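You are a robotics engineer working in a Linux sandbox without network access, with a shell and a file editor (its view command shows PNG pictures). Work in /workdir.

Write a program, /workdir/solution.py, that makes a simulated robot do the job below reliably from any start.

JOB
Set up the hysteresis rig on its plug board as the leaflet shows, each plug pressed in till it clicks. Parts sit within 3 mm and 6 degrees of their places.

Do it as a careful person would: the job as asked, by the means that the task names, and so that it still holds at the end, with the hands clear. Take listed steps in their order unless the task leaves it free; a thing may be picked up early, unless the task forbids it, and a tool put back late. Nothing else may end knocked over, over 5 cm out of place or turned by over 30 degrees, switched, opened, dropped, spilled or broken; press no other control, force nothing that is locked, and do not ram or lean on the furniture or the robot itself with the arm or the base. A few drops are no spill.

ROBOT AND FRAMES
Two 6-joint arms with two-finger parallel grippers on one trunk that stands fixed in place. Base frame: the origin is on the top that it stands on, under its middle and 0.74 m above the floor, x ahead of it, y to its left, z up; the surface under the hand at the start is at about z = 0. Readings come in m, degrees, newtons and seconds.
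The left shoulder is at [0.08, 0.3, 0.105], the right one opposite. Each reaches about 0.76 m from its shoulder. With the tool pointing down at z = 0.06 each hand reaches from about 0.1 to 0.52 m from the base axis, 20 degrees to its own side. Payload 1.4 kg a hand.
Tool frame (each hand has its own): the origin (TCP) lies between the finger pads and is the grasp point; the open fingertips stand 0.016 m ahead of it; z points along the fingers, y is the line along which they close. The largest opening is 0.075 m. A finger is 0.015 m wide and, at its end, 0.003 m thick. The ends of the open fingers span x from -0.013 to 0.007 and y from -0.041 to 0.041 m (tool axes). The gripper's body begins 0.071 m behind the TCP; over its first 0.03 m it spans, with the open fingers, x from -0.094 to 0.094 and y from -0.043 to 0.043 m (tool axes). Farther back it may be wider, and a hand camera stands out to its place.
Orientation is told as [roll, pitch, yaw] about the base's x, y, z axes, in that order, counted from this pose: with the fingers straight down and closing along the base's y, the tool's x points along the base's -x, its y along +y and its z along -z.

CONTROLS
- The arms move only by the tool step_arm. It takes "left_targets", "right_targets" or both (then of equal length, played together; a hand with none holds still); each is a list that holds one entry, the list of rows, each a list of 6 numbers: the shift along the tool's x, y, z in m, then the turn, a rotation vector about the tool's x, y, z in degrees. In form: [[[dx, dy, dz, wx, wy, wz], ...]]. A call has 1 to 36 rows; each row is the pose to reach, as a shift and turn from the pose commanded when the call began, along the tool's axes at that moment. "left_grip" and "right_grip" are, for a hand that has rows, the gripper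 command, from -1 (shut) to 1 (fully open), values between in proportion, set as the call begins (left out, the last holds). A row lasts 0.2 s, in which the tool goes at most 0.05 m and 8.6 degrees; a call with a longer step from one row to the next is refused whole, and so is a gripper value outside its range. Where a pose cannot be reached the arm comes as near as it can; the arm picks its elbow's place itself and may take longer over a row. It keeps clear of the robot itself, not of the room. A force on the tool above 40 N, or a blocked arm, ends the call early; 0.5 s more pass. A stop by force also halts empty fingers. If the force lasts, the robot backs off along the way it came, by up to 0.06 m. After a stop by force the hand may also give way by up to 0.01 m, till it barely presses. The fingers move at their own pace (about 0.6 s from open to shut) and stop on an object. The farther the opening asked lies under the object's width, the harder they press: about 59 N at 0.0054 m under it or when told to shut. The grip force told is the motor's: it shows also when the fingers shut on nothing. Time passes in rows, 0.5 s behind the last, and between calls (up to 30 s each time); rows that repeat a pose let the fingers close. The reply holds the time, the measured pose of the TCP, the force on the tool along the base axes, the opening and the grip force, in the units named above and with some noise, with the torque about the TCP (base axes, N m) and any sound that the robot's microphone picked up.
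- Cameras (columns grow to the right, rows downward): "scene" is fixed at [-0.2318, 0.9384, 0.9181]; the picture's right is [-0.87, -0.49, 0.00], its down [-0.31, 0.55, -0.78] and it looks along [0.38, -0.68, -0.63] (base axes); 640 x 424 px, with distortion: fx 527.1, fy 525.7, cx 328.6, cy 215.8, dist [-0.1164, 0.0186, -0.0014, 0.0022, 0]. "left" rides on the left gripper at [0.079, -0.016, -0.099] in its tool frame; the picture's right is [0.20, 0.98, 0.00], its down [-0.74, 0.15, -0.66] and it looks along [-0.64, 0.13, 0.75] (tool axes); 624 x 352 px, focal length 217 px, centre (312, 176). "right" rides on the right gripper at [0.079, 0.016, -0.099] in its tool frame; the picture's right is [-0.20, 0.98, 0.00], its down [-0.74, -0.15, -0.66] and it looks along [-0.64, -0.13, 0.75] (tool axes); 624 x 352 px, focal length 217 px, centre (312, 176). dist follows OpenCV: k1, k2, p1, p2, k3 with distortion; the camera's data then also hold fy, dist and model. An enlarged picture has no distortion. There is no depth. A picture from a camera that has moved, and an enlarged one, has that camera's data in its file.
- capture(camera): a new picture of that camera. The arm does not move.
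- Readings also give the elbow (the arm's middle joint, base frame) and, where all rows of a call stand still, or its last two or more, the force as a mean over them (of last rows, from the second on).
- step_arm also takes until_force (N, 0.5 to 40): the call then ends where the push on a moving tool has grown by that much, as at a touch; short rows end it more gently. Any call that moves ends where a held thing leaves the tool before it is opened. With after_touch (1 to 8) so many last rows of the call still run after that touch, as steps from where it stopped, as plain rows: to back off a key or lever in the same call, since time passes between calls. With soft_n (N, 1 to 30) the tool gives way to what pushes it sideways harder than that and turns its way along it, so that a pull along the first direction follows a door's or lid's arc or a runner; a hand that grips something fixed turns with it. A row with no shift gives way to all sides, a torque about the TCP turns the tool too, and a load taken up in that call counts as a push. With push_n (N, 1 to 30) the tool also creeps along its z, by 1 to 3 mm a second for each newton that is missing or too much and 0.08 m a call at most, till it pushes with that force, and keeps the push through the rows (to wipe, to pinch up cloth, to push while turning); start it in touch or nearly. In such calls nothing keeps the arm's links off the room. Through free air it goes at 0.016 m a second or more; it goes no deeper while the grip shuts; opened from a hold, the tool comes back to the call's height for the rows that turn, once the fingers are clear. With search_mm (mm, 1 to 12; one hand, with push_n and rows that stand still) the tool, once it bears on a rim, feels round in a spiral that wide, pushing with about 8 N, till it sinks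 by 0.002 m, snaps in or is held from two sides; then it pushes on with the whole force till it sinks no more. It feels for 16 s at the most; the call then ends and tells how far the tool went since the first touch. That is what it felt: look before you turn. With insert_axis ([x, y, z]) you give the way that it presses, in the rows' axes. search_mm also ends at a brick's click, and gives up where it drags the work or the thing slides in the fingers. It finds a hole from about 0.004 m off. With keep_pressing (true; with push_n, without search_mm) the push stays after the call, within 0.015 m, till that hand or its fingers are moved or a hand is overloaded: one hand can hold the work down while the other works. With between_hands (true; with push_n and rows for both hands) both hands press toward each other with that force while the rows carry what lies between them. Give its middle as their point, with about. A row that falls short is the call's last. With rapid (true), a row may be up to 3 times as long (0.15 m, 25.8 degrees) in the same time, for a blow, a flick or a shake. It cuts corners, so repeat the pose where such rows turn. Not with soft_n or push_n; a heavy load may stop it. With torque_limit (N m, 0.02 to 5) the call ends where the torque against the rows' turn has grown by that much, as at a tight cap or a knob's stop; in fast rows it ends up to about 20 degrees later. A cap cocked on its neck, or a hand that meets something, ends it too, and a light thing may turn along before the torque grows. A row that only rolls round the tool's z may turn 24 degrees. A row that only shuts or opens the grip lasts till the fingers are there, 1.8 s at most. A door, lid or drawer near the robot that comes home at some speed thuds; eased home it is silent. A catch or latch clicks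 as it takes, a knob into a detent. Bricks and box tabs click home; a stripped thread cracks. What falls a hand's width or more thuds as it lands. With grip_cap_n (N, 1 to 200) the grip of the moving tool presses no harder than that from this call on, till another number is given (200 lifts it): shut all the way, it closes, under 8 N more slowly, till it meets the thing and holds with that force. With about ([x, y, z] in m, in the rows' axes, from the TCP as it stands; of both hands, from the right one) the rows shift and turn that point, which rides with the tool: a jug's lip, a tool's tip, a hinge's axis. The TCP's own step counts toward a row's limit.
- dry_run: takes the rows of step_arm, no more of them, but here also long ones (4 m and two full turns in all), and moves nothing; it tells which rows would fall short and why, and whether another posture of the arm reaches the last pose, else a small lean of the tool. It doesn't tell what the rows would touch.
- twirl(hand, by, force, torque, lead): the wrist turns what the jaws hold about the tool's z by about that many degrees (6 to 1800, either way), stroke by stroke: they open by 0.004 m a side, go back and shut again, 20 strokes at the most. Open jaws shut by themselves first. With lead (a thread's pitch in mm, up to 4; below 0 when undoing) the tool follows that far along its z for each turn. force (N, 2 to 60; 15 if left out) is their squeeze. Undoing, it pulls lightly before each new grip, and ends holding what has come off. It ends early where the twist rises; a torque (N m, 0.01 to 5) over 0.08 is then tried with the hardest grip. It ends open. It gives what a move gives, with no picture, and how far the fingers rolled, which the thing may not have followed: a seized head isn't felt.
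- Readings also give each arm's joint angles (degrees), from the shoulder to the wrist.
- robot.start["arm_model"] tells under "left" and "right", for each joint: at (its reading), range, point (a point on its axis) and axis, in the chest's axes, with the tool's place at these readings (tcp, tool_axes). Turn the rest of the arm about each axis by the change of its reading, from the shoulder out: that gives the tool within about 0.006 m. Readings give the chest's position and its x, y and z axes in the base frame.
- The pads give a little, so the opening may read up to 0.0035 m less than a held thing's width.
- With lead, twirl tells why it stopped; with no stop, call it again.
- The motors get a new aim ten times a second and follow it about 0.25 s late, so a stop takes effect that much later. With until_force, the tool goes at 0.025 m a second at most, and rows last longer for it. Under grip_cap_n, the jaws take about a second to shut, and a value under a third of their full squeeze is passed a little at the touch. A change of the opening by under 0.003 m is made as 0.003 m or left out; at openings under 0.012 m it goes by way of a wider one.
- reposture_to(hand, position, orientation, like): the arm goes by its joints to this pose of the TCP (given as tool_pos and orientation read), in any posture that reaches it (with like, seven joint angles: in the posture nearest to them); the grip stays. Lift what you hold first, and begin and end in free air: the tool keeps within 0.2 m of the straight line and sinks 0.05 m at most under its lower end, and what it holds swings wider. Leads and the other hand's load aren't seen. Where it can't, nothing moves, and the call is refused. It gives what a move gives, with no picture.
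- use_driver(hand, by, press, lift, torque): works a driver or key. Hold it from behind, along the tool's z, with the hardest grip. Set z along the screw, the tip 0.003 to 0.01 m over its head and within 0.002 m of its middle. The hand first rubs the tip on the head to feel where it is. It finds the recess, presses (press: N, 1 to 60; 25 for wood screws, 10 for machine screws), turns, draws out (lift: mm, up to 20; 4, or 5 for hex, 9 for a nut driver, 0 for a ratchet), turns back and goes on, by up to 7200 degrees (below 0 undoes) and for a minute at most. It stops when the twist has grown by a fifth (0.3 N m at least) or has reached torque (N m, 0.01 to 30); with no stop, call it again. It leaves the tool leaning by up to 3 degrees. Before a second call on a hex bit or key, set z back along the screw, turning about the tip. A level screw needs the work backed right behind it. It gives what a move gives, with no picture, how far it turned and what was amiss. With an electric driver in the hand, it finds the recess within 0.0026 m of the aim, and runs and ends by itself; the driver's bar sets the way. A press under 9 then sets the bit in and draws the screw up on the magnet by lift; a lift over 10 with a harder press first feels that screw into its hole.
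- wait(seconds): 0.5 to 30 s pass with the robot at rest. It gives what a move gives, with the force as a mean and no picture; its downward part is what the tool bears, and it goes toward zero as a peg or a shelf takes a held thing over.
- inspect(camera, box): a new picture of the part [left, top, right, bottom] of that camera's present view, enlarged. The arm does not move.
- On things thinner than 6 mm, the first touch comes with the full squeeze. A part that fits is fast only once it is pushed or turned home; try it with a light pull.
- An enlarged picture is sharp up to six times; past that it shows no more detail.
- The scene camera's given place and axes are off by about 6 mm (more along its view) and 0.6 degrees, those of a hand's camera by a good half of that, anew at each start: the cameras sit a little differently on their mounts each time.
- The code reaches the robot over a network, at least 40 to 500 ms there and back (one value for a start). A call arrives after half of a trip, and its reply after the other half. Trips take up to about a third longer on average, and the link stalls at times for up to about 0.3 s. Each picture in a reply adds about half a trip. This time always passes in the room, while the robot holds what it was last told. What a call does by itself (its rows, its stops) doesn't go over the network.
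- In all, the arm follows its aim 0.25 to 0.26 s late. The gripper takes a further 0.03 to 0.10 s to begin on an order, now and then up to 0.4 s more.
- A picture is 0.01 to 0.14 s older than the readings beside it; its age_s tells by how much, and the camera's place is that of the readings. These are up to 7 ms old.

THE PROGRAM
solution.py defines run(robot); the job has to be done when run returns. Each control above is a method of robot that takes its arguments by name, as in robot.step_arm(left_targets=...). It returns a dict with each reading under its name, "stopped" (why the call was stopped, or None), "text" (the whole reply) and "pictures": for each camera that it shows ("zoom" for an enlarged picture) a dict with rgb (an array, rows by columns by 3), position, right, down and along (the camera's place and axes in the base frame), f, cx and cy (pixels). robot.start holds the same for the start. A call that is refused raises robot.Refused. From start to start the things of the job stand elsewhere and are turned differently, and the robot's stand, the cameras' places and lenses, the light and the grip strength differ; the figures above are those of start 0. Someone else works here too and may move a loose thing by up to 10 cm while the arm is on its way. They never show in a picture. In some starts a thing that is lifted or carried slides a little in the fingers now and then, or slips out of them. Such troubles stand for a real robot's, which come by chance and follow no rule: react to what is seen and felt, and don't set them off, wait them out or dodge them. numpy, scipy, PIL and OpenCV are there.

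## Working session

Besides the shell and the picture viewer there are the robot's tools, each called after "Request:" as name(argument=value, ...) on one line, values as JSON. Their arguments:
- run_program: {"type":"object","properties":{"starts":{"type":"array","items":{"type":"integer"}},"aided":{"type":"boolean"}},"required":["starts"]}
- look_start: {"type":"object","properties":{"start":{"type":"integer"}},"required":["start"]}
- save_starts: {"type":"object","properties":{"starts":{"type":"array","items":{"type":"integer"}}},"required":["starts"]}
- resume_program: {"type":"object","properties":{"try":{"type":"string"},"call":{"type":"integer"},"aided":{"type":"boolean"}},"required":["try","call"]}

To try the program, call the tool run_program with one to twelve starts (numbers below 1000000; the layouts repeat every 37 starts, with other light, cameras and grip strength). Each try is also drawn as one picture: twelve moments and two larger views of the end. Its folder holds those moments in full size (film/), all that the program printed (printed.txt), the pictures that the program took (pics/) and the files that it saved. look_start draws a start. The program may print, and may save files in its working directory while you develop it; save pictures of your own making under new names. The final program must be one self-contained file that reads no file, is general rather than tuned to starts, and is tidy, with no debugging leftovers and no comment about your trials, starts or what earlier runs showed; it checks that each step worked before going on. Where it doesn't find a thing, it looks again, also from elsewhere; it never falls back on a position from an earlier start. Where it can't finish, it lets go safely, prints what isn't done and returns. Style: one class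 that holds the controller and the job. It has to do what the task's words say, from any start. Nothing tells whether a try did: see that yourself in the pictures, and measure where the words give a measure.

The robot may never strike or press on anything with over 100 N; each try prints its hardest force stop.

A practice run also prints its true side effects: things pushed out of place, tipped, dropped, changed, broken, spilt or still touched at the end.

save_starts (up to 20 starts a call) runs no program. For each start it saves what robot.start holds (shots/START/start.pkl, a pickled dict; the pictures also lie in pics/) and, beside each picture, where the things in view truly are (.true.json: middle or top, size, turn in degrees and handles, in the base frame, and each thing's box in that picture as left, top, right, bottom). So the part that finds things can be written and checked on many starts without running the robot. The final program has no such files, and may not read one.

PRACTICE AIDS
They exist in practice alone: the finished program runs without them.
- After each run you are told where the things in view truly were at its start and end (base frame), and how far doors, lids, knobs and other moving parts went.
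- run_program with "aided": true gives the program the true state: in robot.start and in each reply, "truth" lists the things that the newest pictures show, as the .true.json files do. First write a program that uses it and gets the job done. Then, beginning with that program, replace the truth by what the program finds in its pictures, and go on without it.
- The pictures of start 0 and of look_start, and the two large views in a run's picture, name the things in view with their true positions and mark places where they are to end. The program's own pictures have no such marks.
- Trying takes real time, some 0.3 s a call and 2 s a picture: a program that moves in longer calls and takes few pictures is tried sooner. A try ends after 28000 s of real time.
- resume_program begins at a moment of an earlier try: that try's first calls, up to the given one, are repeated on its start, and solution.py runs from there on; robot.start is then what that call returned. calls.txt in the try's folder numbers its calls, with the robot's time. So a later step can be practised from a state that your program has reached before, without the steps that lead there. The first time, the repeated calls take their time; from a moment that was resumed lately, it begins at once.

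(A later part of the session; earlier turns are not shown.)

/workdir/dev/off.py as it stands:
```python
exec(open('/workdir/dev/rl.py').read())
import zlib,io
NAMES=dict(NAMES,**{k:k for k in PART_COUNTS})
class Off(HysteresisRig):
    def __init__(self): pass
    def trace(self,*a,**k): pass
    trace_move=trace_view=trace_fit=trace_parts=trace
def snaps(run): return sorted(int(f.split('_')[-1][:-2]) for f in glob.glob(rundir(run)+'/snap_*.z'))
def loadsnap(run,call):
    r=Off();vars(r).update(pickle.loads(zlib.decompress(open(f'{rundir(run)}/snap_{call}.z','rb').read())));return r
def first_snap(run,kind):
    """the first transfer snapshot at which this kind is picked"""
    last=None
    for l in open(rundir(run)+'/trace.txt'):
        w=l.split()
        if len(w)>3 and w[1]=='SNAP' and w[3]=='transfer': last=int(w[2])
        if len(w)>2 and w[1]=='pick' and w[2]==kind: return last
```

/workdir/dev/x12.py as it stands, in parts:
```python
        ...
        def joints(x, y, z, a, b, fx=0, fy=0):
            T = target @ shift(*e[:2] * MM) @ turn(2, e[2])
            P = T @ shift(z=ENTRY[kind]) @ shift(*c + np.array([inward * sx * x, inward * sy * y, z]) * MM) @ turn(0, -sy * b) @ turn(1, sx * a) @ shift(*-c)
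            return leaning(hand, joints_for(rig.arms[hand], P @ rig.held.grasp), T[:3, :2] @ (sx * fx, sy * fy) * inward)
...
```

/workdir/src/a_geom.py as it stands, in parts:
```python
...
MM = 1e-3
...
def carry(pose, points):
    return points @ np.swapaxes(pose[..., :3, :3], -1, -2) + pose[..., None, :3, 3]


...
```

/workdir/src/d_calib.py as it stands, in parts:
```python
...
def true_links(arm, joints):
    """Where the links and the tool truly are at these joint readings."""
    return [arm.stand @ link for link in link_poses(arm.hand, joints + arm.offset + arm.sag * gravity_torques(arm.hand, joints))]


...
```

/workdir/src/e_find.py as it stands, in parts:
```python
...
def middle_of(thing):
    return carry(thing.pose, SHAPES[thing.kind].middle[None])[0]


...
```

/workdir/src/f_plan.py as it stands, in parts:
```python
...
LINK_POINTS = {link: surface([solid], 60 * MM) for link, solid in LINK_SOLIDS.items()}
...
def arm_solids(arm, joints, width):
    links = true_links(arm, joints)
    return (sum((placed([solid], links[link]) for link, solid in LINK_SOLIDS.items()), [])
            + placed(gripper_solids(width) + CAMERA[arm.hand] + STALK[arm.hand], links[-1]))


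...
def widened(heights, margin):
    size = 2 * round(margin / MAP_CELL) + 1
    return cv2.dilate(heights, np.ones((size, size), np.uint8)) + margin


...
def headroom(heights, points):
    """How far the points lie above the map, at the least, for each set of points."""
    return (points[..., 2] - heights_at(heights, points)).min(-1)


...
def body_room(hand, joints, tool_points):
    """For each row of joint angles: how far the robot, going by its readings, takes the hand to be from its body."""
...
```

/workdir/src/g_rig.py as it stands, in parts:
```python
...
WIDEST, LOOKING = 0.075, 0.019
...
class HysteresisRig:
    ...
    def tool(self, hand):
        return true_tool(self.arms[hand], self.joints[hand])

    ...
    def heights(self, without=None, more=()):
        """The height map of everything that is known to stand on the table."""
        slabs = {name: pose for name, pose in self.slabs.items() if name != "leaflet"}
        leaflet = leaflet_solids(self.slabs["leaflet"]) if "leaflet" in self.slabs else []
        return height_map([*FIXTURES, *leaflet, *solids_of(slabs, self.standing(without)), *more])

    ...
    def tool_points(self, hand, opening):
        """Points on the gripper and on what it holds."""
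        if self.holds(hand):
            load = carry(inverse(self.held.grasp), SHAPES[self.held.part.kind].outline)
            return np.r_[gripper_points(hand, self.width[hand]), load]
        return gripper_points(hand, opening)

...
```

```bash
cd /workdir; export OMP_NUM_THREADS=1; cat > /tmp/a.py <<'EOF'
exec(open('/workdir/dev/off.py').read())
r=loadsnap('047_start71',241)
h='right';arm=r.arms[h];q=r.joints[h];print(q,r.tool(h))
pts=r.tool_points(h,LOOKING)
H=r.heights(more=arm_solids(r.arms['left'],r.joints['left'],r.width['left']))
L=true_links(arm,q[None])
print('head',headroom(H,carry(L[-1],pts))*1000,headroom(H,carry(L[3],LINK_POINTS[3]))*1000,headroom(H,carry(L[2],LINK_POINTS[2]))*1000,'body',body_room(h,q[None],pts)*1000)
near=widened(H,MM)-2*MM
print('near',headroom(near,carry(L[-1],pts))*1000,headroom(near,carry(L[3],LINK_POINTS[3]))*1000,headroom(near,carry(L[2],LINK_POINTS[2]))*1000)
for p in r.parts: print(p.kind,p.on,middle_of(p)*1000)
EOF
python /tmp/a.py; grep -n "place link" runs/047_start71/trace.txt; for s in 68 95; do grep -B12 -A6 TROUBLE runs/047_start$s/trace.txt | cut -c1-200; done
```

```text
[ 83.51  18.43 112.2   35.53  43.47 104.92] [[ 0.69  0.1   0.71  0.24]
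 [ 0.07 -1.    0.07  0.06]
 [ 0.72  0.   -0.7   0.08]
 [ 0.    0.    0.    1.  ]]
head [-253.42] [125.2] [-159.55] body [45.35]
near [-252.42] [126.2] [-158.55]
link board [278.13 119.55  39.9 ]
link board [366.6  160.31  39.9 ]
orange block [ 411.89 -187.24   34.02]
green block [ 345.51 -187.57   33.85]
core None [424.21 284.13  43.05]
yoke None [253.8  383.14  19.08]
red None [347.72 406.09  28.  ]
blue None [440.97 439.89  26.05]
yellow None [ 194.08 -290.73    8.87]
white None [ 337.32 -123.42    8.87]
link None [ 213.78 -245.94    8.87]
link board [384.41 -22.83  39.9 ]
link board [283.94  59.84  39.9 ]
43:158 place link cost=5.89 on=block goal=False pose=[ 277 -187   20] z[0. 0. 1.] x[-0.  1.  0.] tool=[ 275 -187   45] z[ 0.  0. -1.] x[-1. -0. -0.]
84:200 place link cost=2.48 on=board goal=True pose=[366 158  26] z[0. 0. 1.] x[-0.1  1.   0. ] tool=[365 164  49] z[ 0.  -0.5 -0.9] x[-0.1  0.9 -0.5]
126:246 place link cost=1.03 on=board goal=True pose=[279 118  26] z[0. 0. 1.] x[ 0.1 -1.   0. ] tool=[279 114  50] z[-0.   0.3 -1. ] x[ 0.1 -1.  -0.3]
163:310 place link cost=6.68 on=None goal=False pose=[165 -31   9] z[ 0.5 -0.9  0. ] x[ 0. -0. -1.] tool=[171 -44  22] z[-0.  0. -1.] x[ 0.5 -0.9 -0. ]
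189:364 place link cost=1.57 on=board goal=True pose=[386 -26  26] z[0. 0. 1.] x[-0.1  1.   0. ] tool=[386 -36  50] z[-0.1  0.7 -0.7] x[-0.1  0.7  0.7]
232:443 place link cost=5.84 on=None goal=False pose=[ 256 -373   18] z[-0.7  0.7  0. ] x[-0.7 -0.7  0. ] tool=[ 233 -375   27] z[ 0.4  0.4 -0.8] x[0.6 0.6 0.6]
257:476 place link cost=1.67 on=board goal=True pose=[288  57  26] z[0. 0. 1.] x[-0.1  1.   0. ] tool=[280  57  49] z[ 0.7  0.1 -0.7] x[0.7 0.1 0.7]
47   move r 16  [ 0.6  0.9 -0.4  0.5 -0.  -0.2] F [-1.  -1.  -2.2] w18.6  
49   move r 9  [-0.8  0.7 -0.6  0.5 -0.2  0. ] F [-3.2 -0.4 -1.6] w18.6  
52   move r 11  [ 1.2 -0.8  0.9 -0.4 -0.4 -0.1] F [2.8 1.9 1.8] w18.6  
57   move r 20  [-0.6 -2.5 -0.1 -0.4 -0.1  0.3] F [1.4 0.4 1. ] w18.6  
62   move r 18  [-1.1  0.5 -2.2 -0.1  0.6  0.7] F [0.6 1.2 0.5] w18.6  
65   move r 12  [ 0.7  0.1 -0.2  0.2 -0.5 -0.5] F [-1.7 -2.4 -2.7] w18.6  
69   move r 15  [ 0.5 -0.2 -0.5 -0.2  0.3 -0. ] F [ 1.2 -1.3  1.5] w18.6  
72   move r 13  [ 0.1  1.1  1.5  0.3  0.2 -0.2] F [ 0.8 -0.1  1.3] w18.6  
72 parts white^:0.85[ 347 -298   34] link^:0.86[ 281 -296   34] link^:0.78[ 348 -246   34] yellow^:0.90[ 282 -245   34] orange^:0.94[ 415 -195   34] link^:0.87[ 282 -193   34] core:0.67[439 378  43] y
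72 SNAP 75 transfer
72 pick link hand=left cost=2.61 tool=[ 277 -193   43] z[ 0.5 -0.  -0.9] x[ 0.9 -0.   0.5] width=0.018 gap=0.007 on=block
99   move r 11  [ 1.9  0.4 -0.6  0.2 -0.2 -0.1] F [ 1.  -0.3 -0.5] w18.6  
99 TROUBLE there is no free way 
99 SNAP 76 survey
105   move l 8  [ 0.6  1.9 -0.1  0.3 -0.3  0.1] F [-2.1  0.1 -2.2] w18.6  
105   pict 54 l [ 0.3  1.4 -0.2  0.2 -0.1  0.1]
105   pict 55 l [ 0.3  1.4 -0.2  0.2 -0.1  0.1]
110   move l 16  [-0.5 -1.3 -1.3 -0.5  0.1 -0. ] F [ 0.1 -0.1 -0.6] w18.6  
110   pict 57 l [-0.  -1.  -0.7 -0.4  0.1  0. ]
527   move l 4 T [ 0.7 -0.4  1.7 -0.3 -0.2  0.1] F [1.1 0.5 6.2] w35.2  
527 feel height=7 lag=1.68
528   move l 3 T [ 0.8  0.4  4.3 -0.3 -0.4 -0.1] F [ 1.5  0.1 14.1] w35.2  
529   move l 2 T [ 1.   0.9  3.9 -0.1 -0.4 -0. ] F [-1.9 -0.3 11.7] w35.2  
530   move l 2 T [ 0.9  0.6  4.7 -0.1 -0.4 -0.1] F [ 1.5 -0.2 13.4] w35.2  heard: snap
530 press depth=16 clicked=True force=[ 1.5 -0.2 13.4] off=[ 0.6  0.2 -1.  -0.2  0.  -0. ]
531   move l 2 T [ 1.  -0.2 -0.  -0.1  0.  -0. ] F [-2.5  2.3 -1.5] w35.2  
532   move l 1 T [ 0.9 -0.1  0.1  0.   0.  -0.1] F [0.8 0.4 0.6] w50.1  
533   move l 5  [ 0.8  0.2 -1.4  0.1  0.  -0.5] F [ 0.8  1.5 -2.1] w50.1  
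533 placed white on=board goal=True clicked=True miss=[0. 0. 0. 0. 0. 0.]
533 SNAP 322 transfer
533 pick yellow hand=left cost=13.8 tool=[ 103 -168   22] z[ 0.1 -0.1 -1. ] x[-0.7  0.7 -0.1] width=0.036 gap=0.0045 on=None
533 TROUBLE there is no free way 
533 SNAP 322 survey
548   move l 11  [ 1.  -0.3 -0.9  0.3 -0.3  0.2] F [ 1.7  0.3 -0.6] w19.1  
550   move l 8  [-0.3  0.2  1.1  0.4 -0.   0.6] F [-1.7 -1.2 -1.6] w19.1  
550   pict 127 l [-0.3 -0.1  0.5  0.2  0.   0.5]
550   pict 128 l [-0.3 -0.1  0.5  0.2  0.   0.5]
554   move l 14  [ 0.2 -1.  -0.  -0.6 -0.  -0.1] F [ 1.9 -0.3  1.3] w19.1  
```

```bash
cd /workdir; awk '$1>=445 && $1<=536' runs/047_start66/trace.txt | cut -c1-220; grep -n "check link" runs/047_start66/trace.txt | tail -25
```

```text
445   move r 4  [-0.5  0.5  2.6  0.4  0.1  0.2] F [-0.2 -1.7  3.3] w35.9  
447   move r 4 T [ 0.1 -2.2  5.1 -0.4 -0.2  0.4] F [ 1.1  4.7 14. ] w35.6  
448   move r 2 T [-0.2 -2.   0.9 -0.3 -0.1  0.4] F [-1.6 -3.3  0.7] w35.6  
449   move r 1 T [ 0.1 -1.4 -0.1 -0.1 -0.4  0.2] F [-1.5 -2.1  0.2] w50.4  
451   move r 5  [ 0.9 -0.8 -2.8 -0.1 -0.5  0.4] F [ 0.1 -0.6 -1.5] w50.4  
451 SNAP 223 transfer
451 pick link hand=right cost=5.25 tool=[ 203 -151   18] z[ 0.   0.7 -0.7] x[-0.  -0.7 -0.7] width=0.036 gap=0.0045 on=None
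463   move r 13  [-0.6  0.  -0.3 -0.4  0.3 -0.3] F [ 1.8 -1.   2.4] w44.5  
463   pict 96 r [-2.   3.6  1.7 -0.2  0.2 -0.2]
463  fit 96  link 0.64 n82 c0.86 [-1.5  1.   0.8  0.1 -0.1 -1.6]
465   move r 3  [-0.6  0.9  0.5  0.4  0.1  0.5] F [0.8 0.1 1.6] w44.5  
465   pict 97 r [-1.9  4.2  2.3  0.3 -0.1  0.3]
465  fit 97  link 0.60 n61 c0.93 [ 0.4 -0.6  0.7  0.1 -0.1  0. ]
468   move r 2  [-0.6  0.4  0.4  0.3 -0.2  0.1] F [-0.3 -0.7  1. ] w44.5  
469   move r 4 T [-0.9  0.2  0.8  0.2 -0.1 -0.1] F [-2.2 -1.6  0.3] w44.5  
469   pict 98 r [-1.6  3.2  1.9 -0.2  0.1 -0.3]
469  fit 98  link 0.50 n49 c1.00 [ 0.8 -0.1  0.9 -0.   0.  -0.1]
472   move r 1 T [ 0.2  0.1  0.7 -0.   0.  -0.2] F [-0.7 -0.2  0.7] w35.1  
473   move r 4  [ 0.5  0.  -1.4 -0.1 -0.  -0.3] F [-1.7 -0.5 -2.3] w35.1  
473   pict 99 r [-0.9  3.3  0.8 -0.1 -0.1 -0.3]
473  fit 99 held(0.01) link 0.45 n49 c1.00 [-0.5  0.  -0.  -0.   0.2 -0. ]
473 place link cost=2.69 on=board goal=True pose=[ 333 -116   26] z[0. 0. 1.] x[0. 1. 0.] tool=[ 332 -128   47] z[ 0.   0.7 -0.7] x[0.  0.7 0.7]
473 SNAP 233 insert
484   move r 27  [-1.2 -0.8 -1.7 -0.4 -0.1  0.5] F [-3.2  0.   0.1] w35.1  
484   pict 100 r [-3.5  0.3 -2.2 -0.2 -0.1  0.3]
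484  fit 100 held(-0.01) link 0.54 n49 c1.00 [ 0.4  0.  -0.   0.   0.  -0.2]
484  fit 100  board 0.83 n57 c1.00 [ 1.2  0.2 -0.2  0.2  0.3 -0.2]
487   move r 5  [ 0.3 -0.7 -0.6 -0.4 -0.2 -0.1] F [ 0.7 -0.2  1.7] w35.1  
487   pict 101 r [-2.7  0.3 -1.2 -0.3 -0.1 -0. ]
487  fit 101 held(-0.01) link 0.53 n49 c1.00 [ 0.4  0.  -0.   0.   0.  -0.2]
487  fit 101  board 0.84 n61 c1.00 [ 0.5  0.1 -0.3  0.2  0.3 -0.1]
487 line up distance=0.181 angle=0.043
490   move r 5 T [-0.  -0.   0.8 -0.4 -0.4  0.1] F [0.1 0.7 1.3] w35.1  
492   move r 4 T [ 0.1  0.3  1.  -0.4 -0.4 -0. ] F [1.  0.3 1.7] w35.1  
492 feel height=7 lag=1.04
494   move r 6 T [ 1.8  7.5 15.4  4.8 -0.8  0.2] F [ 1.8 -1.3  7.5] w35.1  
495   move r 4 T [ 3.1 11.8 23.1  7.5 -1.3  0.5] F [-3.  -1.8 13.8] w35.1  
497   move r 4 T [ 4.  16.9 30.6 10.3 -1.9  0.8] F [-0.5 -4.7 18.1] w35.1  
499   move r 4 T [ 4.9 21.9 37.1 13.  -2.   0.8] F [-1.1 -2.5 22.2] w35.1  
500   move r 4 T [ 5.  27.5 43.6 15.4 -2.1  0.7] F [-0.8 -3.5 22.2] w35.1  
502   move r 4 T [ 6.1 33.4 48.5 17.8 -1.8  0.7] F [-2.5 -3.1 26.5] w35.1  
504   move r 4 T [ 7.6 38.7 54.8 20.5 -2.   0.5] F [ 0.4 -0.7 31. ] w35.1  
504 press depth=32 clicked=False force=[ 0.4 -0.7 31. ] off=[-2.7 -3.9 -8.  -1.5  0.7 -0.2]
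507   move r 11 T [ 0.8  0.6  1.8  0.8 -0.2  0.1] F [ 2.7 -1.8 -0.3] w35.1  
508   move r 1 T [ 0.6  0.2  2.   0.8  0.1 -0.1] F [-1.6 -0.5  0.1] w41.1  
510   move r 5  [ 1.   0.3  1.6  0.4  0.2 -0.2] F [ 3.8 -0.6 -0.3] w41.1  
510 placed link on=board goal=False clicked=False miss=[0. 0. 0. 0. 0. 0.]
510 poke link hand=right tool=[ 334 -117   70] z[ 0. -0. -1.] x[-0.2  1.  -0. ]
514   move r 11  [-0.   0.6  0.6  0.5 -0.1 -0. ] F [-2.8 -2.1 -1.6] w19.0  
514   pict 102 r [-2.1 -1.2  0.3  0.3 -0.1 -0. ]
514  fit 102  board 0.84 n131 c1.00 [-2.6  0.9  0.8 -0.1  0.2  0.2]
514  fit 102  link 0.62 n82 c0.95 [-1.4  0.4 -2.   0.8 -0.4  1.2]
517   move r 4  [ 0.4 -0.7  0.6 -0.2  0.1 -0.6] F [2.4 1.7 1. ] w0.0  
518   move r 3 T [ 0.4 -0.5  2.6 -0.1 -0.1 -0.6] F [ 0.4 -0.7  1.5] w0.0  
520   move r 3 T [-0.3  0.1  1.1  0.4  0.1 -0.2] F [0.6 0.4 0.5] w0.0  
521   move r 2 T [-0.1  1.2  3.5  1.   0.1 -0.2] F [2.1 1.1 5. ] w0.0  
522   move r 2 T [-0.4  3.8  5.8  1.9 -0.1 -0.1] F [1.9 1.  8.8] w0.0  
524   move r 2 T [-1.   7.   8.3  2.7  0.2 -0.1] F [-1.4 -1.6 11.5] w0.0  
525   move r 2 T [-0.9  8.9 10.3  3.6  0.4 -0.3] F [ 0.8  1.1 19. ] w0.0  
526   move r 2 T [-2.1 12.4 12.5  4.6  0.6 -0. ] F [-0.4 -1.  22.8] w0.0  
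527   move r 2 T [-3.1 14.  12.4  5.3  1.  -0.3] F [ 0.4  0.2 23.6] w0.0  
529   move r 2 T [-3.8 16.7 13.6  6.2  1.  -0.1] F [ 0.2  0.  26.5] w0.0  
529 press depth=36 clicked=False force=[ 0.2  0.  26.5] off=[-1.3 -8.4 -9.9 -2.4  0.2  0. ]
530   move r 5 T [ 0.1 -0.7 -0.9 -0.3  0.3  0.3] F [-2.3 -1.7 -1. ] w0.0  
532   move r 3 T [ 0.6 -0.4 -1.2 -0.3  0.1  0.3] F [ 0.6  0.  -2.4] w0.0  
534   move r 4  [-0.3 -0.3  0.9  0.3  0.   0.5] F [-2.4 -0.2 -1.1] w19.0  
534   pict 103 r [-2.6 -2.   0.5  0.2  0.1  0.3]
534  fit 103  board 0.81 n130 c1.00 [-1.  -0.7  0.8 -0.1  0.3 -0.1]
534  fit 103  link 0.57 n82 c0.95 [-0.7  0.4 -1.   0.4 -0.2 -0.6]
534 poked clicked=False height=-2.99
534 SNAP 265 transfer
534 pick white hand=right cost=9.07 tool=[ 207 -398   22] z[-0.3  0.  -1. ] x[-0.9  0.2  0.3] width=0.036 gap=0.007 on=None
684:910 check link share=0.891 count=348
685:910 check link share=0.865 count=200
686:910 check link share=0.905 count=377
687:910 check link share=0.883 count=300
688:910 check link share=0.824 count=255
1059:1388 check link share=0.901 count=292
1060:1388 check link share=0.919 count=258
1061:1388 check link share=0.873 count=387
1062:1388 check link share=0.884 count=346
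1063:1388 check link share=0.852 count=244
1145:1540 check link share=0.892 count=332
1146:1540 check link share=0.899 count=199
1147:1540 check link share=0.847 count=392
1148:1540 check link share=0.879 count=381
1149:1540 check link share=0.819 count=254
1213:1635 check link share=0.724 count=29
1214:1635 check link share=0.923 count=26
1215:1635 check link share=0.657 count=35
1216:1635 check link share=0.845 count=58
1217:1635 check link share=0.927 count=55
```

```bash
cd /workdir; export OMP_NUM_THREADS=1; cat dev/shw.py; cat dev/rl.py; awk '$1>=405 && $1<=446' runs/047_start66/trace.txt | grep -v " move " | cut -c1-220;  grep " parts " runs/047_start66/trace.txt | head -4; python dev/shw.py 047_start66:90,92,93,96,99,101,102,103
```

```text
exec(open('/workdir/dev/rl.py').read())
# shw.py RUN:k ... overlays from several runs
Ls={};ims=[]
for a in sys.argv[1:]:
    r,ks=a.split(':');L=Ls.setdefault(r,None) or loadrun(r);Ls[r]=L
    for k in ks.split(','):
        im=overlay(getview(L,int(k)),1.25 if len(sys.argv)>1 else 2);cv2.putText(im,r[-7:]+':'+k,(5,20),0,.7,(0,0,255),2);ims.append(im)
mont(ims,2,'f')
# run-log helpers: load(run) -> log with views (rgb, pose, fits)
exec(open('/workdir/dev/lib.py').read())
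def rundir(run): return sorted(glob.glob(f'/workdir/runs/{run}*'))[0] if not os.path.isdir(f'/workdir/runs/{run}') else f'/workdir/runs/{run}'
def loadrun(run):
    d=rundir(run);L=pickle.load(open(d+'/log.pkl','rb'))
    files=sorted((f for f in glob.glob(d+'/pics/*.png') if not os.path.basename(f).startswith('000')),key=lambda f:int(os.path.basename(f).split('_')[0]))
    for v,f in zip(L['views'][::-1],files[::-1]): v['file']=f
    return L
def getview(L,k):
    e=L['views'][k];rgb=cv2.imread(e['file'])[...,::-1].copy();st=next((s for s in L['states'] if s['cast'].get(e['hand']) is not None),None)
    v=Record(hand=e['hand'],joints=e['joints'],rgb=rgb,f=e['f'],centre=e['centre'],whole=e['whole'],pose=e['pose'],image=cv2.GaussianBlur(rgb,(0,0),.6),blurred=cv2.GaussianBlur(rgb,(0,0),1.8),carried=gripper_solids(e['width']),tool=e['tool'],fits=e['fits'],width=e['width'])
    v.obstacles=placed(v.carried,e['tool']);v.labels=labelled(rgb,st['cast'][e['hand']] if st else np.ones(3));paint(v,v.obstacles,MM)
    v.pale=np.where(v.labels==LABEL['dark'],labelled(rgb,st['cast'][e['hand']] if st else np.ones(3),2),v.labels)
    for f in v.fits: f['solids']=[convex(c) for c in f['obstacles']]
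    return v
def overlay(v,S=2,gamma=.7):
    im=cv2.resize((255*(v.rgb[...,::-1]/255.)**gamma).astype('u1'),None,fx=S,fy=S,interpolation=cv2.INTER_CUBIC)
    for fi in v.fits:
        f=features(v,SHAPES[fi['kind']],fi['pose'],fi['solids']+v.obstacles);px,_=project(v,carry(inverse(v.pose)@fi['pose'],f.point))
        for p,k in zip(px,f.kind): cv2.circle(im,tuple(np.round(((p+.5)*S-.5)*16).astype(int)),16,[(255,0,255),(255,255,0),(0,255,0),(0,0,255)][int(k)],-1,cv2.LINE_AA,4)
    return im
405 press depth=24 clicked=True force=[ 0.4  1.  21.4] off=[-0.6 -2.5 -5.6 -1.1  0.6 -0.6]
411 placed link on=board goal=True clicked=True miss=[-0.  0.  0.  0.  0.  0.]
411 SNAP 206 transfer
411 pick link hand=right cost=8.86 tool=[ 416 -248   30] z[ 0.   0.4 -0.9] x[-0.  -0.9 -0.4] width=0.036 gap=0.007 on=None
426   pict 91 r [-1.2  4.3  1.3  0.4  0.  -0.2]
426  fit 91  link 0.63 n44 c1.00 [0.7 1.6 0.2 1.7 2.7 3.1]
429   pict 92 r [-1.8  3.4  1.3 -0.2 -0.1 -0.1]
429  fit 92  link 0.66 n38 c1.00 [-0.3  0.2 -0.6  1.2  1.2  2.6]
432   pict 93 r [-3.1  2.   1.9 -0.  -0.1  0.3]
432  fit 93  link 0.59 n31 c1.00 [ 0.2 -1.1 -1.5  0.2 -0.2  1.2]
437   pict 94 r [-2.4  2.2  0.  -0.1  0.1  0.2]
437  fit 94 held(0.05) link 0.30 n82 c0.92 [-0.4  0.2  0.3  0.3 -0.2  0.1]
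437 place link cost=7.49 on=None goal=False pose=[ 204 -127    9] z[-0. -1.  0.] x[-0. -0. -1.] tool=[ 204 -135   19] z[-0.  -0.3 -1. ] x[-0.  -1.   0.3]
442   pict 95 r [-2.5  2.1  0.3  0.4  0.   0.1]
442  fit 95 held(0.15) link 0.40 n67 c0.90 [-0.7  1.2 -2.9  2.6 -0.2  0.4]
102 parts link^:0.81[ 291 -397   34] link^:0.75[ 424 -348   34] yellow^:0.82[ 292 -345   34] orange^:0.90[ 425 -296   34] green^:0.83[ 359 -294   34] link^:0.86[ 293 -293   34] core:0.60[451 312  43] yoke:0.69[278 295  19] red:0.57[285 167  27] blue:0.65[375 270  28] white:0.66[ 204 -398    9] link:0.48[ 333 -237   17] link:0.35[ 416 -238   15]
149 parts link^:0.81[ 291 -397   34] link^:0.75[ 424 -348   34] yellow^:0.82[ 292 -345   34] orange^:0.90[ 425 -296   34] green^:0.83[ 359 -294   34] link^:0.86[ 293 -293   34] core:0.60[451 312  43] yoke:0.69[278 295  19] red:0.57[285 167  27] blue:0.65[375 270  28] white:0.66[ 204 -398    9] link:0.48[ 333 -237   17] link:0.45[ 417 -237   16]
182 parts link^:0.81[ 291 -397   34] link^:0.75[ 424 -348   34] yellow^:0.82[ 292 -345   34] orange^:0.90[ 425 -296   34] green^:0.83[ 359 -294   34] link^:0.86[ 293 -293   34] core:0.60[451 312  43] yoke:0.69[278 295  19] red:0.57[285 167  27] blue:0.65[375 270  28] white:0.66[ 204 -398    9] link:0.48[ 333 -237   17] link:0.36[ 416 -243   21]
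910 parts link^:0.81[426  35  40] link^:0.86[ 422 -149   40] link^:0.75[333   5  40] link^:0.48[332 -55  40] link^:0.36[ 329 -114   37] white^:0.66[427  83  40] yellow^:0.82[335  65  40] orange^:0.90[ 422 -197   40] green:0.83[   0    0 1014] core:0.60[452 312  43] yoke:0.65[279 296  18] red:0.58[285 168  27] blue:0.62[375 271  28]
```

```bash
cd /workdir; cat src/b_shapes.py
```

```text
# ---------------------------------------------------------------- shapes

TABLE_COLOUR = np.array([0.86, 1.0, 0.945])
# Tones are redness, yellowness and brightness, once the camera's colour cast is taken out.
PALETTE = {"table": [(-0.14, -0.02, 0.78), (-0.14, -0.02, 0.55), (-0.15, 0, 0.36)],
           "white": [(0, 0.01, 1), (0, 0, 0.75), (0.01, 0.02, 0.56), (0.07, 0.13, 0.55)],
           "dark": [(-0.01, -0.03, 0.15), (-0.03, -0.06, 0.38), (0.1, 0.2, 0.16), (-0.09, 0, 0.2), (0.04, 0.08, 0.27)],
           "wood": [(0.12, 0.26, 0.92), (0.17, 0.36, 0.85), (0.17, 0.36, 0.6), (0.16, 0.33, 0.4)],
           "yellow": [(0.1, 0.6, 0.85), (0.14, 0.9, 0.8), (0.2, 1.3, 0.6), (0.12, 0.8, 0.45), (0.22, 1.1, 0.45)],
           "orange": [(0.45, 0.55, 0.9), (0.58, 0.8, 0.85), (0.67, 1, 0.6), (0.56, 0.75, 0.5), (0.38, 0.53, 0.5),
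                      (0.42, 0.5, 0.25)],
           "green": [(-0.4, 0.05, 0.7), (-0.65, 0.1, 0.5), (-0.45, 0.27, 0.3), (-0.4, 0.1, 0.35)],
           "red": [(0.6, 0.28, 0.85), (0.85, 0.47, 0.75), (1, 0.6, 0.55), (0.72, 0.42, 0.4)],
           "blue": [(-0.22, -0.45, 0.8), (-0.4, -0.75, 0.75), (-0.3, -0.6, 0.35)]}
LABEL = {name: index for index, name in enumerate([*PALETTE, "unseen", "metal", "paper"])}
CORNERS = np.array(list(itertools.product((-1, 1), repeat=3)), float)
OUTLINE, CREASE, DARK_INSIDE, DARK_LINE = range(4)


def convex(points):
    """A convex solid as its corners and outward planes."""
    points = np.array(points, float)
    return Record(corners=points, planes=np.unique(ConvexHull(points).equations.round(6), axis=0))


def placed(solids, pose):
    back = inverse(pose)
    return [Record(corners=carry(pose, s.corners), planes=s.planes @ back) for s in solids]


def clearance(points, solids):
    """How far each point lies outside of the nearest solid (a lower bound, negative inside)."""
    result = np.full(points.shape[:-1], 1.0)
    low, high = points.reshape(-1, 3).min(0) - 0.03, points.reshape(-1, 3).max(0) + 0.03
    for solid in solids:
        a, b = solid.corners.min(0), solid.corners.max(0)
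        if (a > high).any() or (b < low).any():
            continue
        near = ((points > a - 0.03) & (points < b + 0.03)).all(-1)
        result[near] = np.minimum(result[near], (points[near] @ solid.planes[:, :3].T + solid.planes[:, 3]).max(-1))
    return result


def hidden(eye, points, solids, margin=0.0, short=0.0):
    """Which points cannot be seen from the eye; the solids grow by margin and the sight lines stop short."""
    result = np.zeros(len(points), bool)
    rays = points - eye
    length = np.linalg.norm(rays, axis=1)
    rays = rays / length[:, None]
    for solid in solids:
        middle = solid.corners.mean(0)
        radius = np.linalg.norm(solid.corners - middle, axis=1).max() + 2 * max(margin, 0)
        along = rays @ (middle - eye)
        near = np.flatnonzero(((middle - eye) @ (middle - eye) - along ** 2 < radius ** 2)
                              & (along - radius < length) & ~result)
        if len(near):
            height = solid.planes[:, :3] @ eye + solid.planes[:, 3] - margin
            slope = rays[near] @ solid.planes[:, :3].T + 1e-12
            enter = np.where(slope < 0, -height / slope, 0.004).max(1)
            leave = np.where(slope > 0, -height / slope, 9).min(1)
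            result[near] = enter < np.minimum(leave, length[near] - short)
    return result


def stroke(path, kind, step=4.0):
    """Marks along a printed line or colour border; the dark side of a border is on the left."""
    marks = []
    for a, b in zip(np.array(path[:-1], float), np.array(path[1:], float)):
        count = max(1, round(np.linalg.norm(b - a) / step))
        marks += [np.r_[(a + (b - a) * (i + 0.5) / count) * MM, unit(b - a), kind] for i in range(count)]
    return marks


def dot(x, y, z, radius):
    return [np.r_[np.array([x + radius * np.cos(a), y + radius * np.sin(a), z]) * MM, -np.sin(a), np.cos(a), 0, DARK_INSIDE]
            for a in np.arange(8) * np.pi / 4]


def spread_out(points, count):
    """The indices of so many of the points, as far from one another as can be."""
    chosen, distance = [], np.full(len(points), 9.0)
    for _ in range(count):
        chosen.append(distance.argmax())
        distance = np.minimum(distance, np.linalg.norm(points - points[chosen[-1]], axis=1))
    return np.array(chosen)


def build(blocks, marks=(), step=2.5, probed_above=-99):
    """A shape from blocks (x0, x1, y0, y1, z0, z1, edge radius, colour) and marks printed on faces that look up."""
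    spans = np.sort(np.array([b[:6] for b in blocks], float).reshape(-1, 3, 2), axis=2) * MM
    middles, halves = spans.mean(2), (spans[..., 1] - spans[..., 0]) / 2
    solids = [convex(m + h * CORNERS) for m, h in zip(middles, halves)]
    edges, colours = [], []
    for middle, half, block in zip(middles, halves, blocks):
        radius = block[6] * MM
        for axis, s, t in itertools.product(range(3), (-1, 1), (-1, 1)):
            along, a, b = np.eye(3)[axis], s * np.eye(3)[(axis + 1) % 3], t * np.eye(3)[(axis + 2) % 3]
            length = 2 * (half[axis] - radius)
            count = round(length / (step * MM))
            for i in range(count):
                point = middle + (a + b) * half + along * length * ((i + 0.5) / count - 0.5)
                probes = point + 0.2 * MM * np.array([a - b, b - a, a + b])
                if (abs(probes[:, None] - middles) < halves).all(2).any():
                    continue
                edges.append(np.r_[point - (a + b) * radius, along, a, b, radius])
                colours.append(LABEL[block[7]])
    edges, colours = np.array(edges), np.array(colours)
    outward = edges[:, 6:9] + edges[:, 9:12]
    skin = edges[:, :3] + outward * edges[:, 12:]
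    plain = colours == colours[0]
    probes = np.flatnonzero(plain & (skin[:, 2] > probed_above * MM))
    probes = probes[spread_out(skin[probes], 36)]
    return Record(solids=solids, edges=edges, colours=colours, marks=np.array(marks).reshape(-1, 7), skin=skin,
                  outline=np.concatenate([skin[spread_out(skin, 70)]] + [s.corners for s in solids]),
                  inner=skin[probes] - outward[probes] * 1.5 * MM, outer=skin[probes] + outward[probes] * 3.5 * MM,
                  half=np.ptp(skin[plain], axis=0) / 2, middle=(skin[plain].min(0) + skin[plain].max(0)) / 2)


BOARD_TOP, BLOCK_TOP, TRAY_TOP = 26, 20, 8
SOCKETS = {"link": [(-92, 40), (92, 40), (-60, -52), (0, -52), (60, -52)],
           "white": [(-140, 40)], "yellow": [(-120, -52)], "orange": [(140, 40)], "green": [(120, -52)]}
COILS = {"red": -34, "blue": 34}
CRADLE_Y = 40
BLOCK_SOCKETS = list(itertools.product((-52, 0, 52), (-66, 0, 66)))


def board_shape():
    z = BOARD_TOP
    blocks = [(-165, 165, -95, 95, 10, z, 0, "white")]
    wires = [[(-116, -61.5), (-64, -61.5)], [(-56, -61.5), (-4, -61.5)], [(4, -42.5), (56, -42.5)], [(64, -61.5), (116, -61.5)]]
    marks = []
    for s in (-1, 1):
        blocks += [(s * 44.7, s * 49.5, 24.5, 55.5, z, 38, 0, "dark"), (s * 14, s * 44.7, 24.5, 29.3, z, 38, 0, "dark"),
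                   (s * 14, s * 44.7, 50.7, 55.5, z, 38, 0, "dark")]
        wires += [[(s * x, y) for x, y in wire] for wire in (
            [(140, 54), (140, 72), (157, 72), (157, -15), (120, -15), (120, -38)], [(88, 49.5), (56, 49.5)],
            [(136, 30.5), (96, 30.5)], [(34, 18), (34, -5), (60, -5), (60, -38)])]
    for wire in wires:
        marks += stroke([(x, y, z) for x, y in wire], DARK_LINE)
    for x, y in sum(SOCKETS.values(), []):
        marks += dot(x, y - 9.5, z, 2.1) + dot(x, y + 9.5, z, 2.1)
    return build(blocks, marks, step=5)


def block_shape():
    marks = [m for x, y in BLOCK_SOCKETS for d in (-9.5, 9.5) for m in dot(x, y + d, BLOCK_TOP, 2.3)]
    return build([(-85, 85, -105, 105, 0, BLOCK_TOP, 1, "wood")], marks, step=5)


def plug_shape(colour):
    pins = [(-2, 2, y - 2, y + 2, -14, 0, 1.9, "metal") for y in (-9.5, 9.5)]
    bar = [(-1.15, 1.15, -10.8, 10.8, 27.8, 28.05, 0, "white")] if colour == "dark" else []
    return build([(-8.87, 8.87, -17.9, 17.9, 0, 27.8, 2.3, colour)] + pins + bar, step=2)


def coil_shape(colour):
    blocks = []
    for z0, z1, outer, tint in ((-20, -16.6, 21.5, colour), (-16.6, 16.6, 20.3, "metal"), (16.6, 20, 21.5, colour)):
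        for s in (-1, 1):
            blocks += [(-outer, outer, s * 10.6, s * outer, z0, z1, 0, tint), (s * 10.6, s * outer, -10.6, 10.6, z0, z1, 0, tint)]
    return build(blocks, probed_above=19)


def core_shape():
    return build([(-44, 44, -10, 10, 0, 20, 0.4, "dark")] + [(s * 24, s * 44, -10, 10, 20, 70, 0.4, "dark") for s in (-1, 1)])


def yoke_shape():
    blocks = [(-44, 44, -10, 10, 0, 20, 0.4, "dark")]
    for s in (-1, 1):
        blocks += [(s * 44, s * 47.8, -13.8, 13.8, -7, 12, 0.7, "dark")]
        blocks += [(s * 26, s * 44, t * 10, t * 13.8, -7, 12, 0.7, "dark") for t in (-1, 1)]
    return build(blocks)


def leaflet_shape():
    lines = [[(x, -145, 0), (x, 118, 0)] for x in (-103, -2, 100)] + [[(-203, y, 0), (200, y, 0)] for y in (-13.5, 118.5)]
    marks = [mark for line in lines for mark in stroke(line, DARK_LINE, 12)]
    return build([(-212, 212, -152.5, 152.5, -4, 0, 0, "white")], marks, step=8)


SHAPES = {"board": board_shape(), "leaflet": leaflet_shape(), "block": block_shape(),
          "tray": build([(-85, 85, -105, 105, 0, TRAY_TOP, 2.8, "wood")], step=5),
          "link": plug_shape("dark"), "core": core_shape(), "yoke": yoke_shape(),
          **{colour: plug_shape(colour) for colour in ("white", "yellow", "orange", "green")},
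          **{colour: coil_shape(colour) for colour in ("red", "blue")}}


def finger_solids(side):
    """A finger whose pad lies at y = 0, from its cross-sections (z, back edge, thickness)."""
    sections = ((16, -5, 3), (-14, -32, 8), (-38, -57, 17.5), (-53, -94, 23), (-69, -94, 25))
    return [convex([np.array([x, side * y, z]) * MM for z, back, thick in pair for x in (back, 7) for y in (0, thick)])
            for pair in zip(sections, sections[1:])]


def cuboid(x0, x1, y0, y1, z0, z1):
    return convex(np.array(list(itertools.product((x0, x1), (y0, y1), (z0, z1)))) * MM)


# The trunk, and the foot and the base of each arm.
FIXTURES = [cuboid(-120, 45, -50, 50, 0, 400), *(cuboid(20, 100, y - 102, y + 102, 0, 20) for y in (-300, 300)),
            *(cuboid(15, 110, y - 50, y + 50, 0, 150) for y in (-300, 300))]
FINGERS = {side: finger_solids(side) for side in (-1, 1)}
PALM = [cuboid(-94, 7, -43, 43, -90, -60), cuboid(-94, -14, -29, 29, -195, -90)]
CAMERA_PLACE = {hand: np.array([79.05, -16.4 * s, -99.45]) * MM for hand, s in SIDE.items()}
CAMERA = {hand: [cuboid(68, 97, -16 * s - 14, -16 * s + 14, -123, -94)] for hand, s in SIDE.items()}
STALK = {hand: [cuboid(-14, 68, -8 * s - 12, -8 * s + 12, -124, -104)] for hand, s in SIDE.items()}


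def gripper_solids(width):
    return placed(FINGERS[-1], shift(y=-width / 2)) + placed(FINGERS[1], shift(y=width / 2)) + PALM
```

```bash
cd /workdir; cat src/c_vision.py
```

```text
# ---------------------------------------------------------------- pictures and colours

TONE_LOW, TONE_STEP, TONE_COUNT = np.array([-1, -1.2, 0]), np.array([0.02, 0.04, 0.04]), (115, 75, 32)


def label_table():
    tones = TONE_LOW + TONE_STEP * (np.moveaxis(np.indices(TONE_COUNT), 0, -1) + 0.5)
    distances = [np.min([(((tones - tone) / (0.06, 0.09, 0.14)) ** 2).sum(-1) for tone in own], 0) for own in PALETTE.values()]
    return np.argmin(distances, 0).astype(np.uint8)


LABEL_TABLE = label_table()


def labelled(rgb, cast, gain=1.0):
    colours = cv2.GaussianBlur(rgb.astype(np.float32), (0, 0), 1.0) / cast.astype(np.float32)
    colours *= 0.8 / max(np.percentile(colours[::4, ::4].max(2), 88), 120)
    red, green, blue = np.moveaxis(np.log(colours + 0.04), 2, 0)
    tones = red - green, (red + green) / 2 - blue, gain * colours.max(2)
    return LABEL_TABLE[tuple(np.clip((tone - low) / step, 0, count - 1).astype(int)
                             for tone, low, step, count in zip(tones, TONE_LOW, TONE_STEP, TONE_COUNT))]


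def colour_cast(views):
    """The camera's cast, from the commonest greenish colour where the table is."""
    spots = np.mgrid[0.1:0.5:0.01, -0.5:0.5:0.01, 0:1].reshape(3, -1).T
    colours = []
    for view in views:
        pixels, depth = project(view, carry(inverse(view.pose), spots))
        colours.append(sample(view.blurred, pixels[None])[0, in_picture(view, pixels) & (depth > 0.1)])
    colours = np.concatenate(colours) + 1.0
    ratios = (colours / colours[:, 1:2])[colours[:, 1] > 100]
    ratios = ratios[(abs(ratios - TABLE_COLOUR) < 0.13).all(1)]
    trials = ratios[::len(ratios) // 200 + 1]
    near = abs(ratios - trials[:, None]).max(2) < 0.02
    return ratios[near[near.sum(1).argmax()]].mean(0) / TABLE_COLOUR


def paint(view, solids, margin):
    """Marks the pixels that these solids cover as unseen."""
    mask = np.zeros_like(view.labels)
    for solid in solids:
        pixels, depth = project(view, carry(inverse(view.pose), solid.corners))
        if depth.min() > 0.02:
            cv2.fillConvexPoly(mask, cv2.convexHull(pixels.round().astype(np.int32)), 1)
    size = 2 * round(margin * view.f / 0.12) + 1
    view.labels[cv2.dilate(mask, np.ones((size, size), np.uint8)) > 0] = LABEL["unseen"]


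def lit_for(view, shape):
    """The view as it is labelled for this shape: a bright thing may lie in the hand's shadow."""
    return view if shape.colours[0] == LABEL["dark"] else Record(**{**vars(view), "labels": view.pale})


def labels_at(view, pixels):
    height, width = view.labels.shape
    column, row = np.moveaxis(np.clip(pixels, -1, 9999).round().astype(int), -1, 0)
    inside = (column >= 0) & (column < width) & (row >= 0) & (row < height)
    return np.where(inside, view.labels[row % height, column % width], LABEL["unseen"])


# ---------------------------------------------------------------- fitting shapes to pictures

GRAZING = 0.22  # A face seen flatter than this mirrors what lies behind it, so that its far edge does not show.
SWELLING = 0.15 * MM


def project(view, points):
    """Pixels and depths of points given in the camera's frame."""
    depth = np.maximum(points[..., 2], 1e-3)
    return points[..., :2] / depth[..., None] * view.f + view.centre, depth


def sample(image, pixels):
    flat = pixels.reshape(-1, pixels.shape[-2], 2).astype(np.float32)
    values = cv2.remap(image, flat, None, cv2.INTER_LINEAR, borderMode=cv2.BORDER_REPLICATE)
    return values.reshape(pixels.shape[:-1] + image.shape[2:])


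def in_picture(view, pixels, border=3):
    return (pixels > border).all(-1) & (pixels < np.array(view.image.shape[1::-1]) - 1 - border).all(-1)


def features(view, shape, pose, obstacles):
    """The edges and marks of a shape that this view shows: points, directions, outward normals (shape's frame), kinds."""
    relative = inverse(view.pose) @ pose
    eye = inverse(relative)[:3, 3]
    point, along, a, b, radius = np.split(shape.edges, (3, 6, 9, 12), axis=1)
    sight = unit(eye - point)
    face_a, face_b = (sight * a).sum(1), (sight * b).sum(1)
    outline = face_a * face_b < 0
    normal = unit(np.cross(along, sight))
    normal *= np.sign((normal * (a + b)).sum(1, keepdims=True))
    crease = unit(a * np.where(face_a < GRAZING, 4, 1)[:, None] + b * np.where(face_b < GRAZING, 4, 1)[:, None])
    point = point + radius * np.where(outline[:, None], normal, crease)
    keep = np.maximum(face_a, face_b) > GRAZING
    marks = shape.marks[unit(eye - shape.marks[:, :3])[:, 2] > 0.3]
    found = Record(point=np.r_[point[keep], marks[:, :3]], along=np.r_[along[keep], marks[:, 3:6]],
                   normal=np.r_[normal[keep], np.cross(marks[:, 3:6], (0, 0, 1))],
                   kind=np.r_[np.where(outline, OUTLINE, CREASE)[keep], marks[:, 6]],
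                   colour=np.r_[shape.colours[keep], np.full(len(marks), shape.colours[0])])
    pixels, depth = project(view, carry(relative, found.point))
    keep = in_picture(view, pixels) & (depth > 0.03)
    beside = found.point + found.normal * 0.3 * MM * (found.kind == OUTLINE)[:, None]
    keep[keep] = ~hidden(eye, beside[keep], shape.solids, -0.1 * MM, 3 * MM * (radius.max() > 0))
    keep[keep] = ~hidden(view.pose[:3, 3], carry(pose, found.point[keep]), obstacles, 0.7 * MM, 4 * MM)
    return Record(**{name: values[keep] for name, values in vars(found).items()})


def match(view, found, relative, reach):
    """Looks for each feature within reach of where it should be: where it is, across which direction, and how clearly."""
    pixels, depth = project(view, carry(relative, found.point))
    tangent = unit(project(view, carry(relative, found.point + found.along * 0.1 * MM))[0] - pixels)
    across = tangent[:, ::-1] * (1, -1)
    outward = project(view, carry(relative, found.point + found.normal * 0.1 * MM))[0] - pixels
    across *= np.where((across * outward).sum(1) < 0, -1, 1)[:, None]
    span = max(2.0, reach * view.f / np.median(depth))
    step = max(0.6, span / 12)
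    count = int(np.ceil(span / step))
    offsets = np.arange(-count - 4, count + 5) * step
    line = pixels[:, None] + offsets[:, None] * across[:, None]
    image = view.image if step < 1.5 else view.blurred
    profile = sum(sample(image, line + k * max(step, 1) * tangent[:, None]) / 765 for k in (-1, 0, 1))
    grey = profile.mean(2)
    level = 2 * grey.mean(1, keepdims=True) + 0.25
    slope = (profile[:, 4:-2] - profile[:, 2:-4]) / level[..., None]
    kind = found.kind[:, None]
    response = np.where(kind == DARK_LINE, (np.minimum(grey[:, :-6], grey[:, 6:]) * 0.5 + (grey[:, :-6] + grey[:, 6:]) / 4
                                            - grey[:, 3:-3]) / level,
                        np.where(kind == DARK_INSIDE, slope.mean(2), np.sqrt((slope ** 2).mean(2))))
    strength = response[:, 1:-1] * ((response[:, 1:-1] >= response[:, :-2]) & (response[:, 1:-1] > response[:, 2:]))
    strength = np.maximum(strength, 0)
    alike = labels_at(view, line) == found.colour[:, None]
    plain = (found.kind != OUTLINE)[:, None] | (found.colour == LABEL["metal"])[:, None]
    inside, outside = alike[:, :-8] | plain, alike[:, 8:] & ~plain
    preference = np.where(inside, np.where(outside, 0.4, 1), 0.15)
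    best = (np.sqrt(strength * preference) * np.exp(-0.5 * (offsets[4:-4] / span) ** 2)).argmax(1)
    rows = np.arange(len(best))
    low, peak, high = (response[rows, best + k] for k in range(3))
    offset = offsets[4:-4][best] + step * np.clip((high - low) / (2 * (2 * peak - low - high) + 1e-9), -0.5, 0.5)
    pixels = pixels + offset[:, None] * across
    around = (labels_at(view, pixels + 30 * outward) == found.colour) & (labels_at(view, pixels - 80 * outward) == found.colour)
    fitting = np.where(found.kind >= DARK_INSIDE, 0.1 + 0.9 * around, 0.4 + 0.6 * inside[rows, best])
    clear = np.clip((strength[rows, best] - 0.008) / 0.03, 0, 1) * in_picture(view, pixels, 1) * fitting
    return Record(point=found.point, pixel=pixels, across=across, clear=clear, edge=found.kind <= CREASE,
                  weight=np.where((found.kind == CREASE) | (found.colour == LABEL["metal"]), 0.4, 1.0))


def normal_equations(view, matches, relative, tolerance):
    """Information, gradient and share of agreeing matches for a small motion of the shape in its own frame."""
    camera = carry(relative, matches.point)
    pixels, depth = project(view, camera)
    scale = depth / view.f
    error = ((matches.pixel - pixels) * matches.across).sum(1) * scale
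    push = np.c_[matches.across, -(matches.across * camera[:, :2]).sum(1) / depth] @ relative[:3, :3]
    jacobian = np.c_[push, np.cross(matches.point, push)]
    noise = np.hypot(0.15 * MM, 0.3 * scale)
    agree = matches.clear * np.maximum(0, 1 - (error / np.maximum(tolerance, 4 * noise)) ** 2) ** 2
    weight = agree * matches.weight / noise ** 2 * min(1, 40 / len(error))
    # Light and blur move all of a shape's edges in or out alike, so its size tells little about its distance.
    common = weight * matches.edge / np.sqrt(weight @ matches.edge + SWELLING ** -2)
    weighted = jacobian.T * weight - np.outer(common @ jacobian, common)
    return weighted @ jacobian, weighted @ error, agree @ matches.weight, matches.weight.sum()


def fit(views, shape, pose, prior, reaches, obstacles=(), slack=None, anchor=None):
    """Moves a shape until its edges lie on those of the pictures.

    prior is the information about the anchor pose (the first pose if none is given), reaches are the search ranges
    of the rounds in millimetres, and slack is the information about each view's own pose.
    """
    anchor = pose if anchor is None else anchor
    information, agreeing, total, seen_from = np.zeros((6, 6)), 0, 0, None
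    tracks = [Record(view=view, back=inverse(view.pose), play=np.zeros(6)) for view in views]
    for reach in reaches:
        if seen_from is None or apart(seen_from, pose)[0] > 2 * MM or apart(seen_from, pose)[1] > 3:
            seen_from = pose
            for track in tracks:
                track.found = features(track.view, shape, pose, list(obstacles) + track.view.obstacles)
            showing = [track for track in tracks if len(track.found.point) > 5]
        for track in showing:
            track.matches = match(track.view, track.found, track.back @ pose @ pose_of(track.play), reach * MM)
        for tolerance in (1.4, 0.7):
            information, gradient, agreeing, total = np.zeros((6, 6)), np.zeros(6), 0, 0
            for track in showing:
                h, g, good, count = normal_equations(track.view, track.matches, track.back @ pose @ pose_of(track.play),
                                                     tolerance * reach * MM)
                if slack is not None:
                    track.h, track.g = h, g + h @ track.play
                    h, g = loosened(h, slack), track.g - h @ np.linalg.solve(h + slack, track.g)
                information, gradient, agreeing, total = information + h, gradient + g, agreeing + good, total + count
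            step = np.linalg.solve(information + prior, gradient + prior @ twist_of(inverse(pose) @ anchor))
            pose = pose @ pose_of(step)
            for track in showing if slack is not None else ():
                track.play = np.linalg.solve(track.h + slack, track.g - track.h @ step)
    return Record(pose=pose, information=information, count=total, score=agreeing / (total + 5))


def adjoint(pose):
    """Takes a small motion from the pose's own frame to the frame that it is given in."""
    rotation = pose[:3, :3]
    return np.block([[rotation, np.cross(pose[:3, 3], rotation.T).T], [np.zeros((3, 3)), rotation]])


def colour_share(views, shape, pose, obstacles):
    """How much of the shape's visible surface has the shape's colour, and on how many points that rests."""
    points, own, count = carry(pose, shape.inner), 0, 0
    for view in views:
        labels = labels_at(view, project(view, carry(inverse(view.pose), points))[0])
        seen = (labels != LABEL["unseen"]) & ~hidden(view.pose[:3, 3], points, obstacles)
        seen &= ~hidden(view.pose[:3, 3], points, placed(shape.solids, pose), short=6 * MM)
        own, count = own + (labels[seen] == shape.colours[0]).sum(), count + seen.sum()
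    return own / max(count, 1), count


def refit(view, shape, pose, frame, millimetres, degrees, obstacles, rng):
    """The best fit in one view near a pose that is known to so much along and about the frame's axes."""
    view, local = lit_for(view, shape), inverse(frame) @ pose
    information = stiffness(millimetres, degrees)
    prior = adjoint(local).T @ information @ adjoint(local)
    reach = np.clip(1.5 * np.max(millimetres), 2, 6)

    def merit(trial):
        """The fewer edges show, the likelier they are to fit somewhere else by chance."""
        step = twist_of(inverse(pose) @ trial.pose)
        return trial.score - (0.002 + 0.5 / (trials[0].count + 10)) * step @ prior @ step

    trials = [fit([view], shape, pose, prior, (reach, 0.6 * reach, 1.5, 1), obstacles)]
    while len(trials) < (6 if max(map(merit, trials)) > 0.6 else 30):
        start = frame @ pose_of(rng.normal(0, 1.1, 6) * np.diag(information) ** -0.5) @ local
        trials.append(fit([view], shape, start, prior, (min(reach, 3), 2, 1.5, 1), obstacles, anchor=pose))
    found = max(trials, key=merit)
    found.share = colour_share([view], shape, found.pose, obstacles)[0]
    found.merit = merit(found) + 0.3 * found.share
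    return found
```

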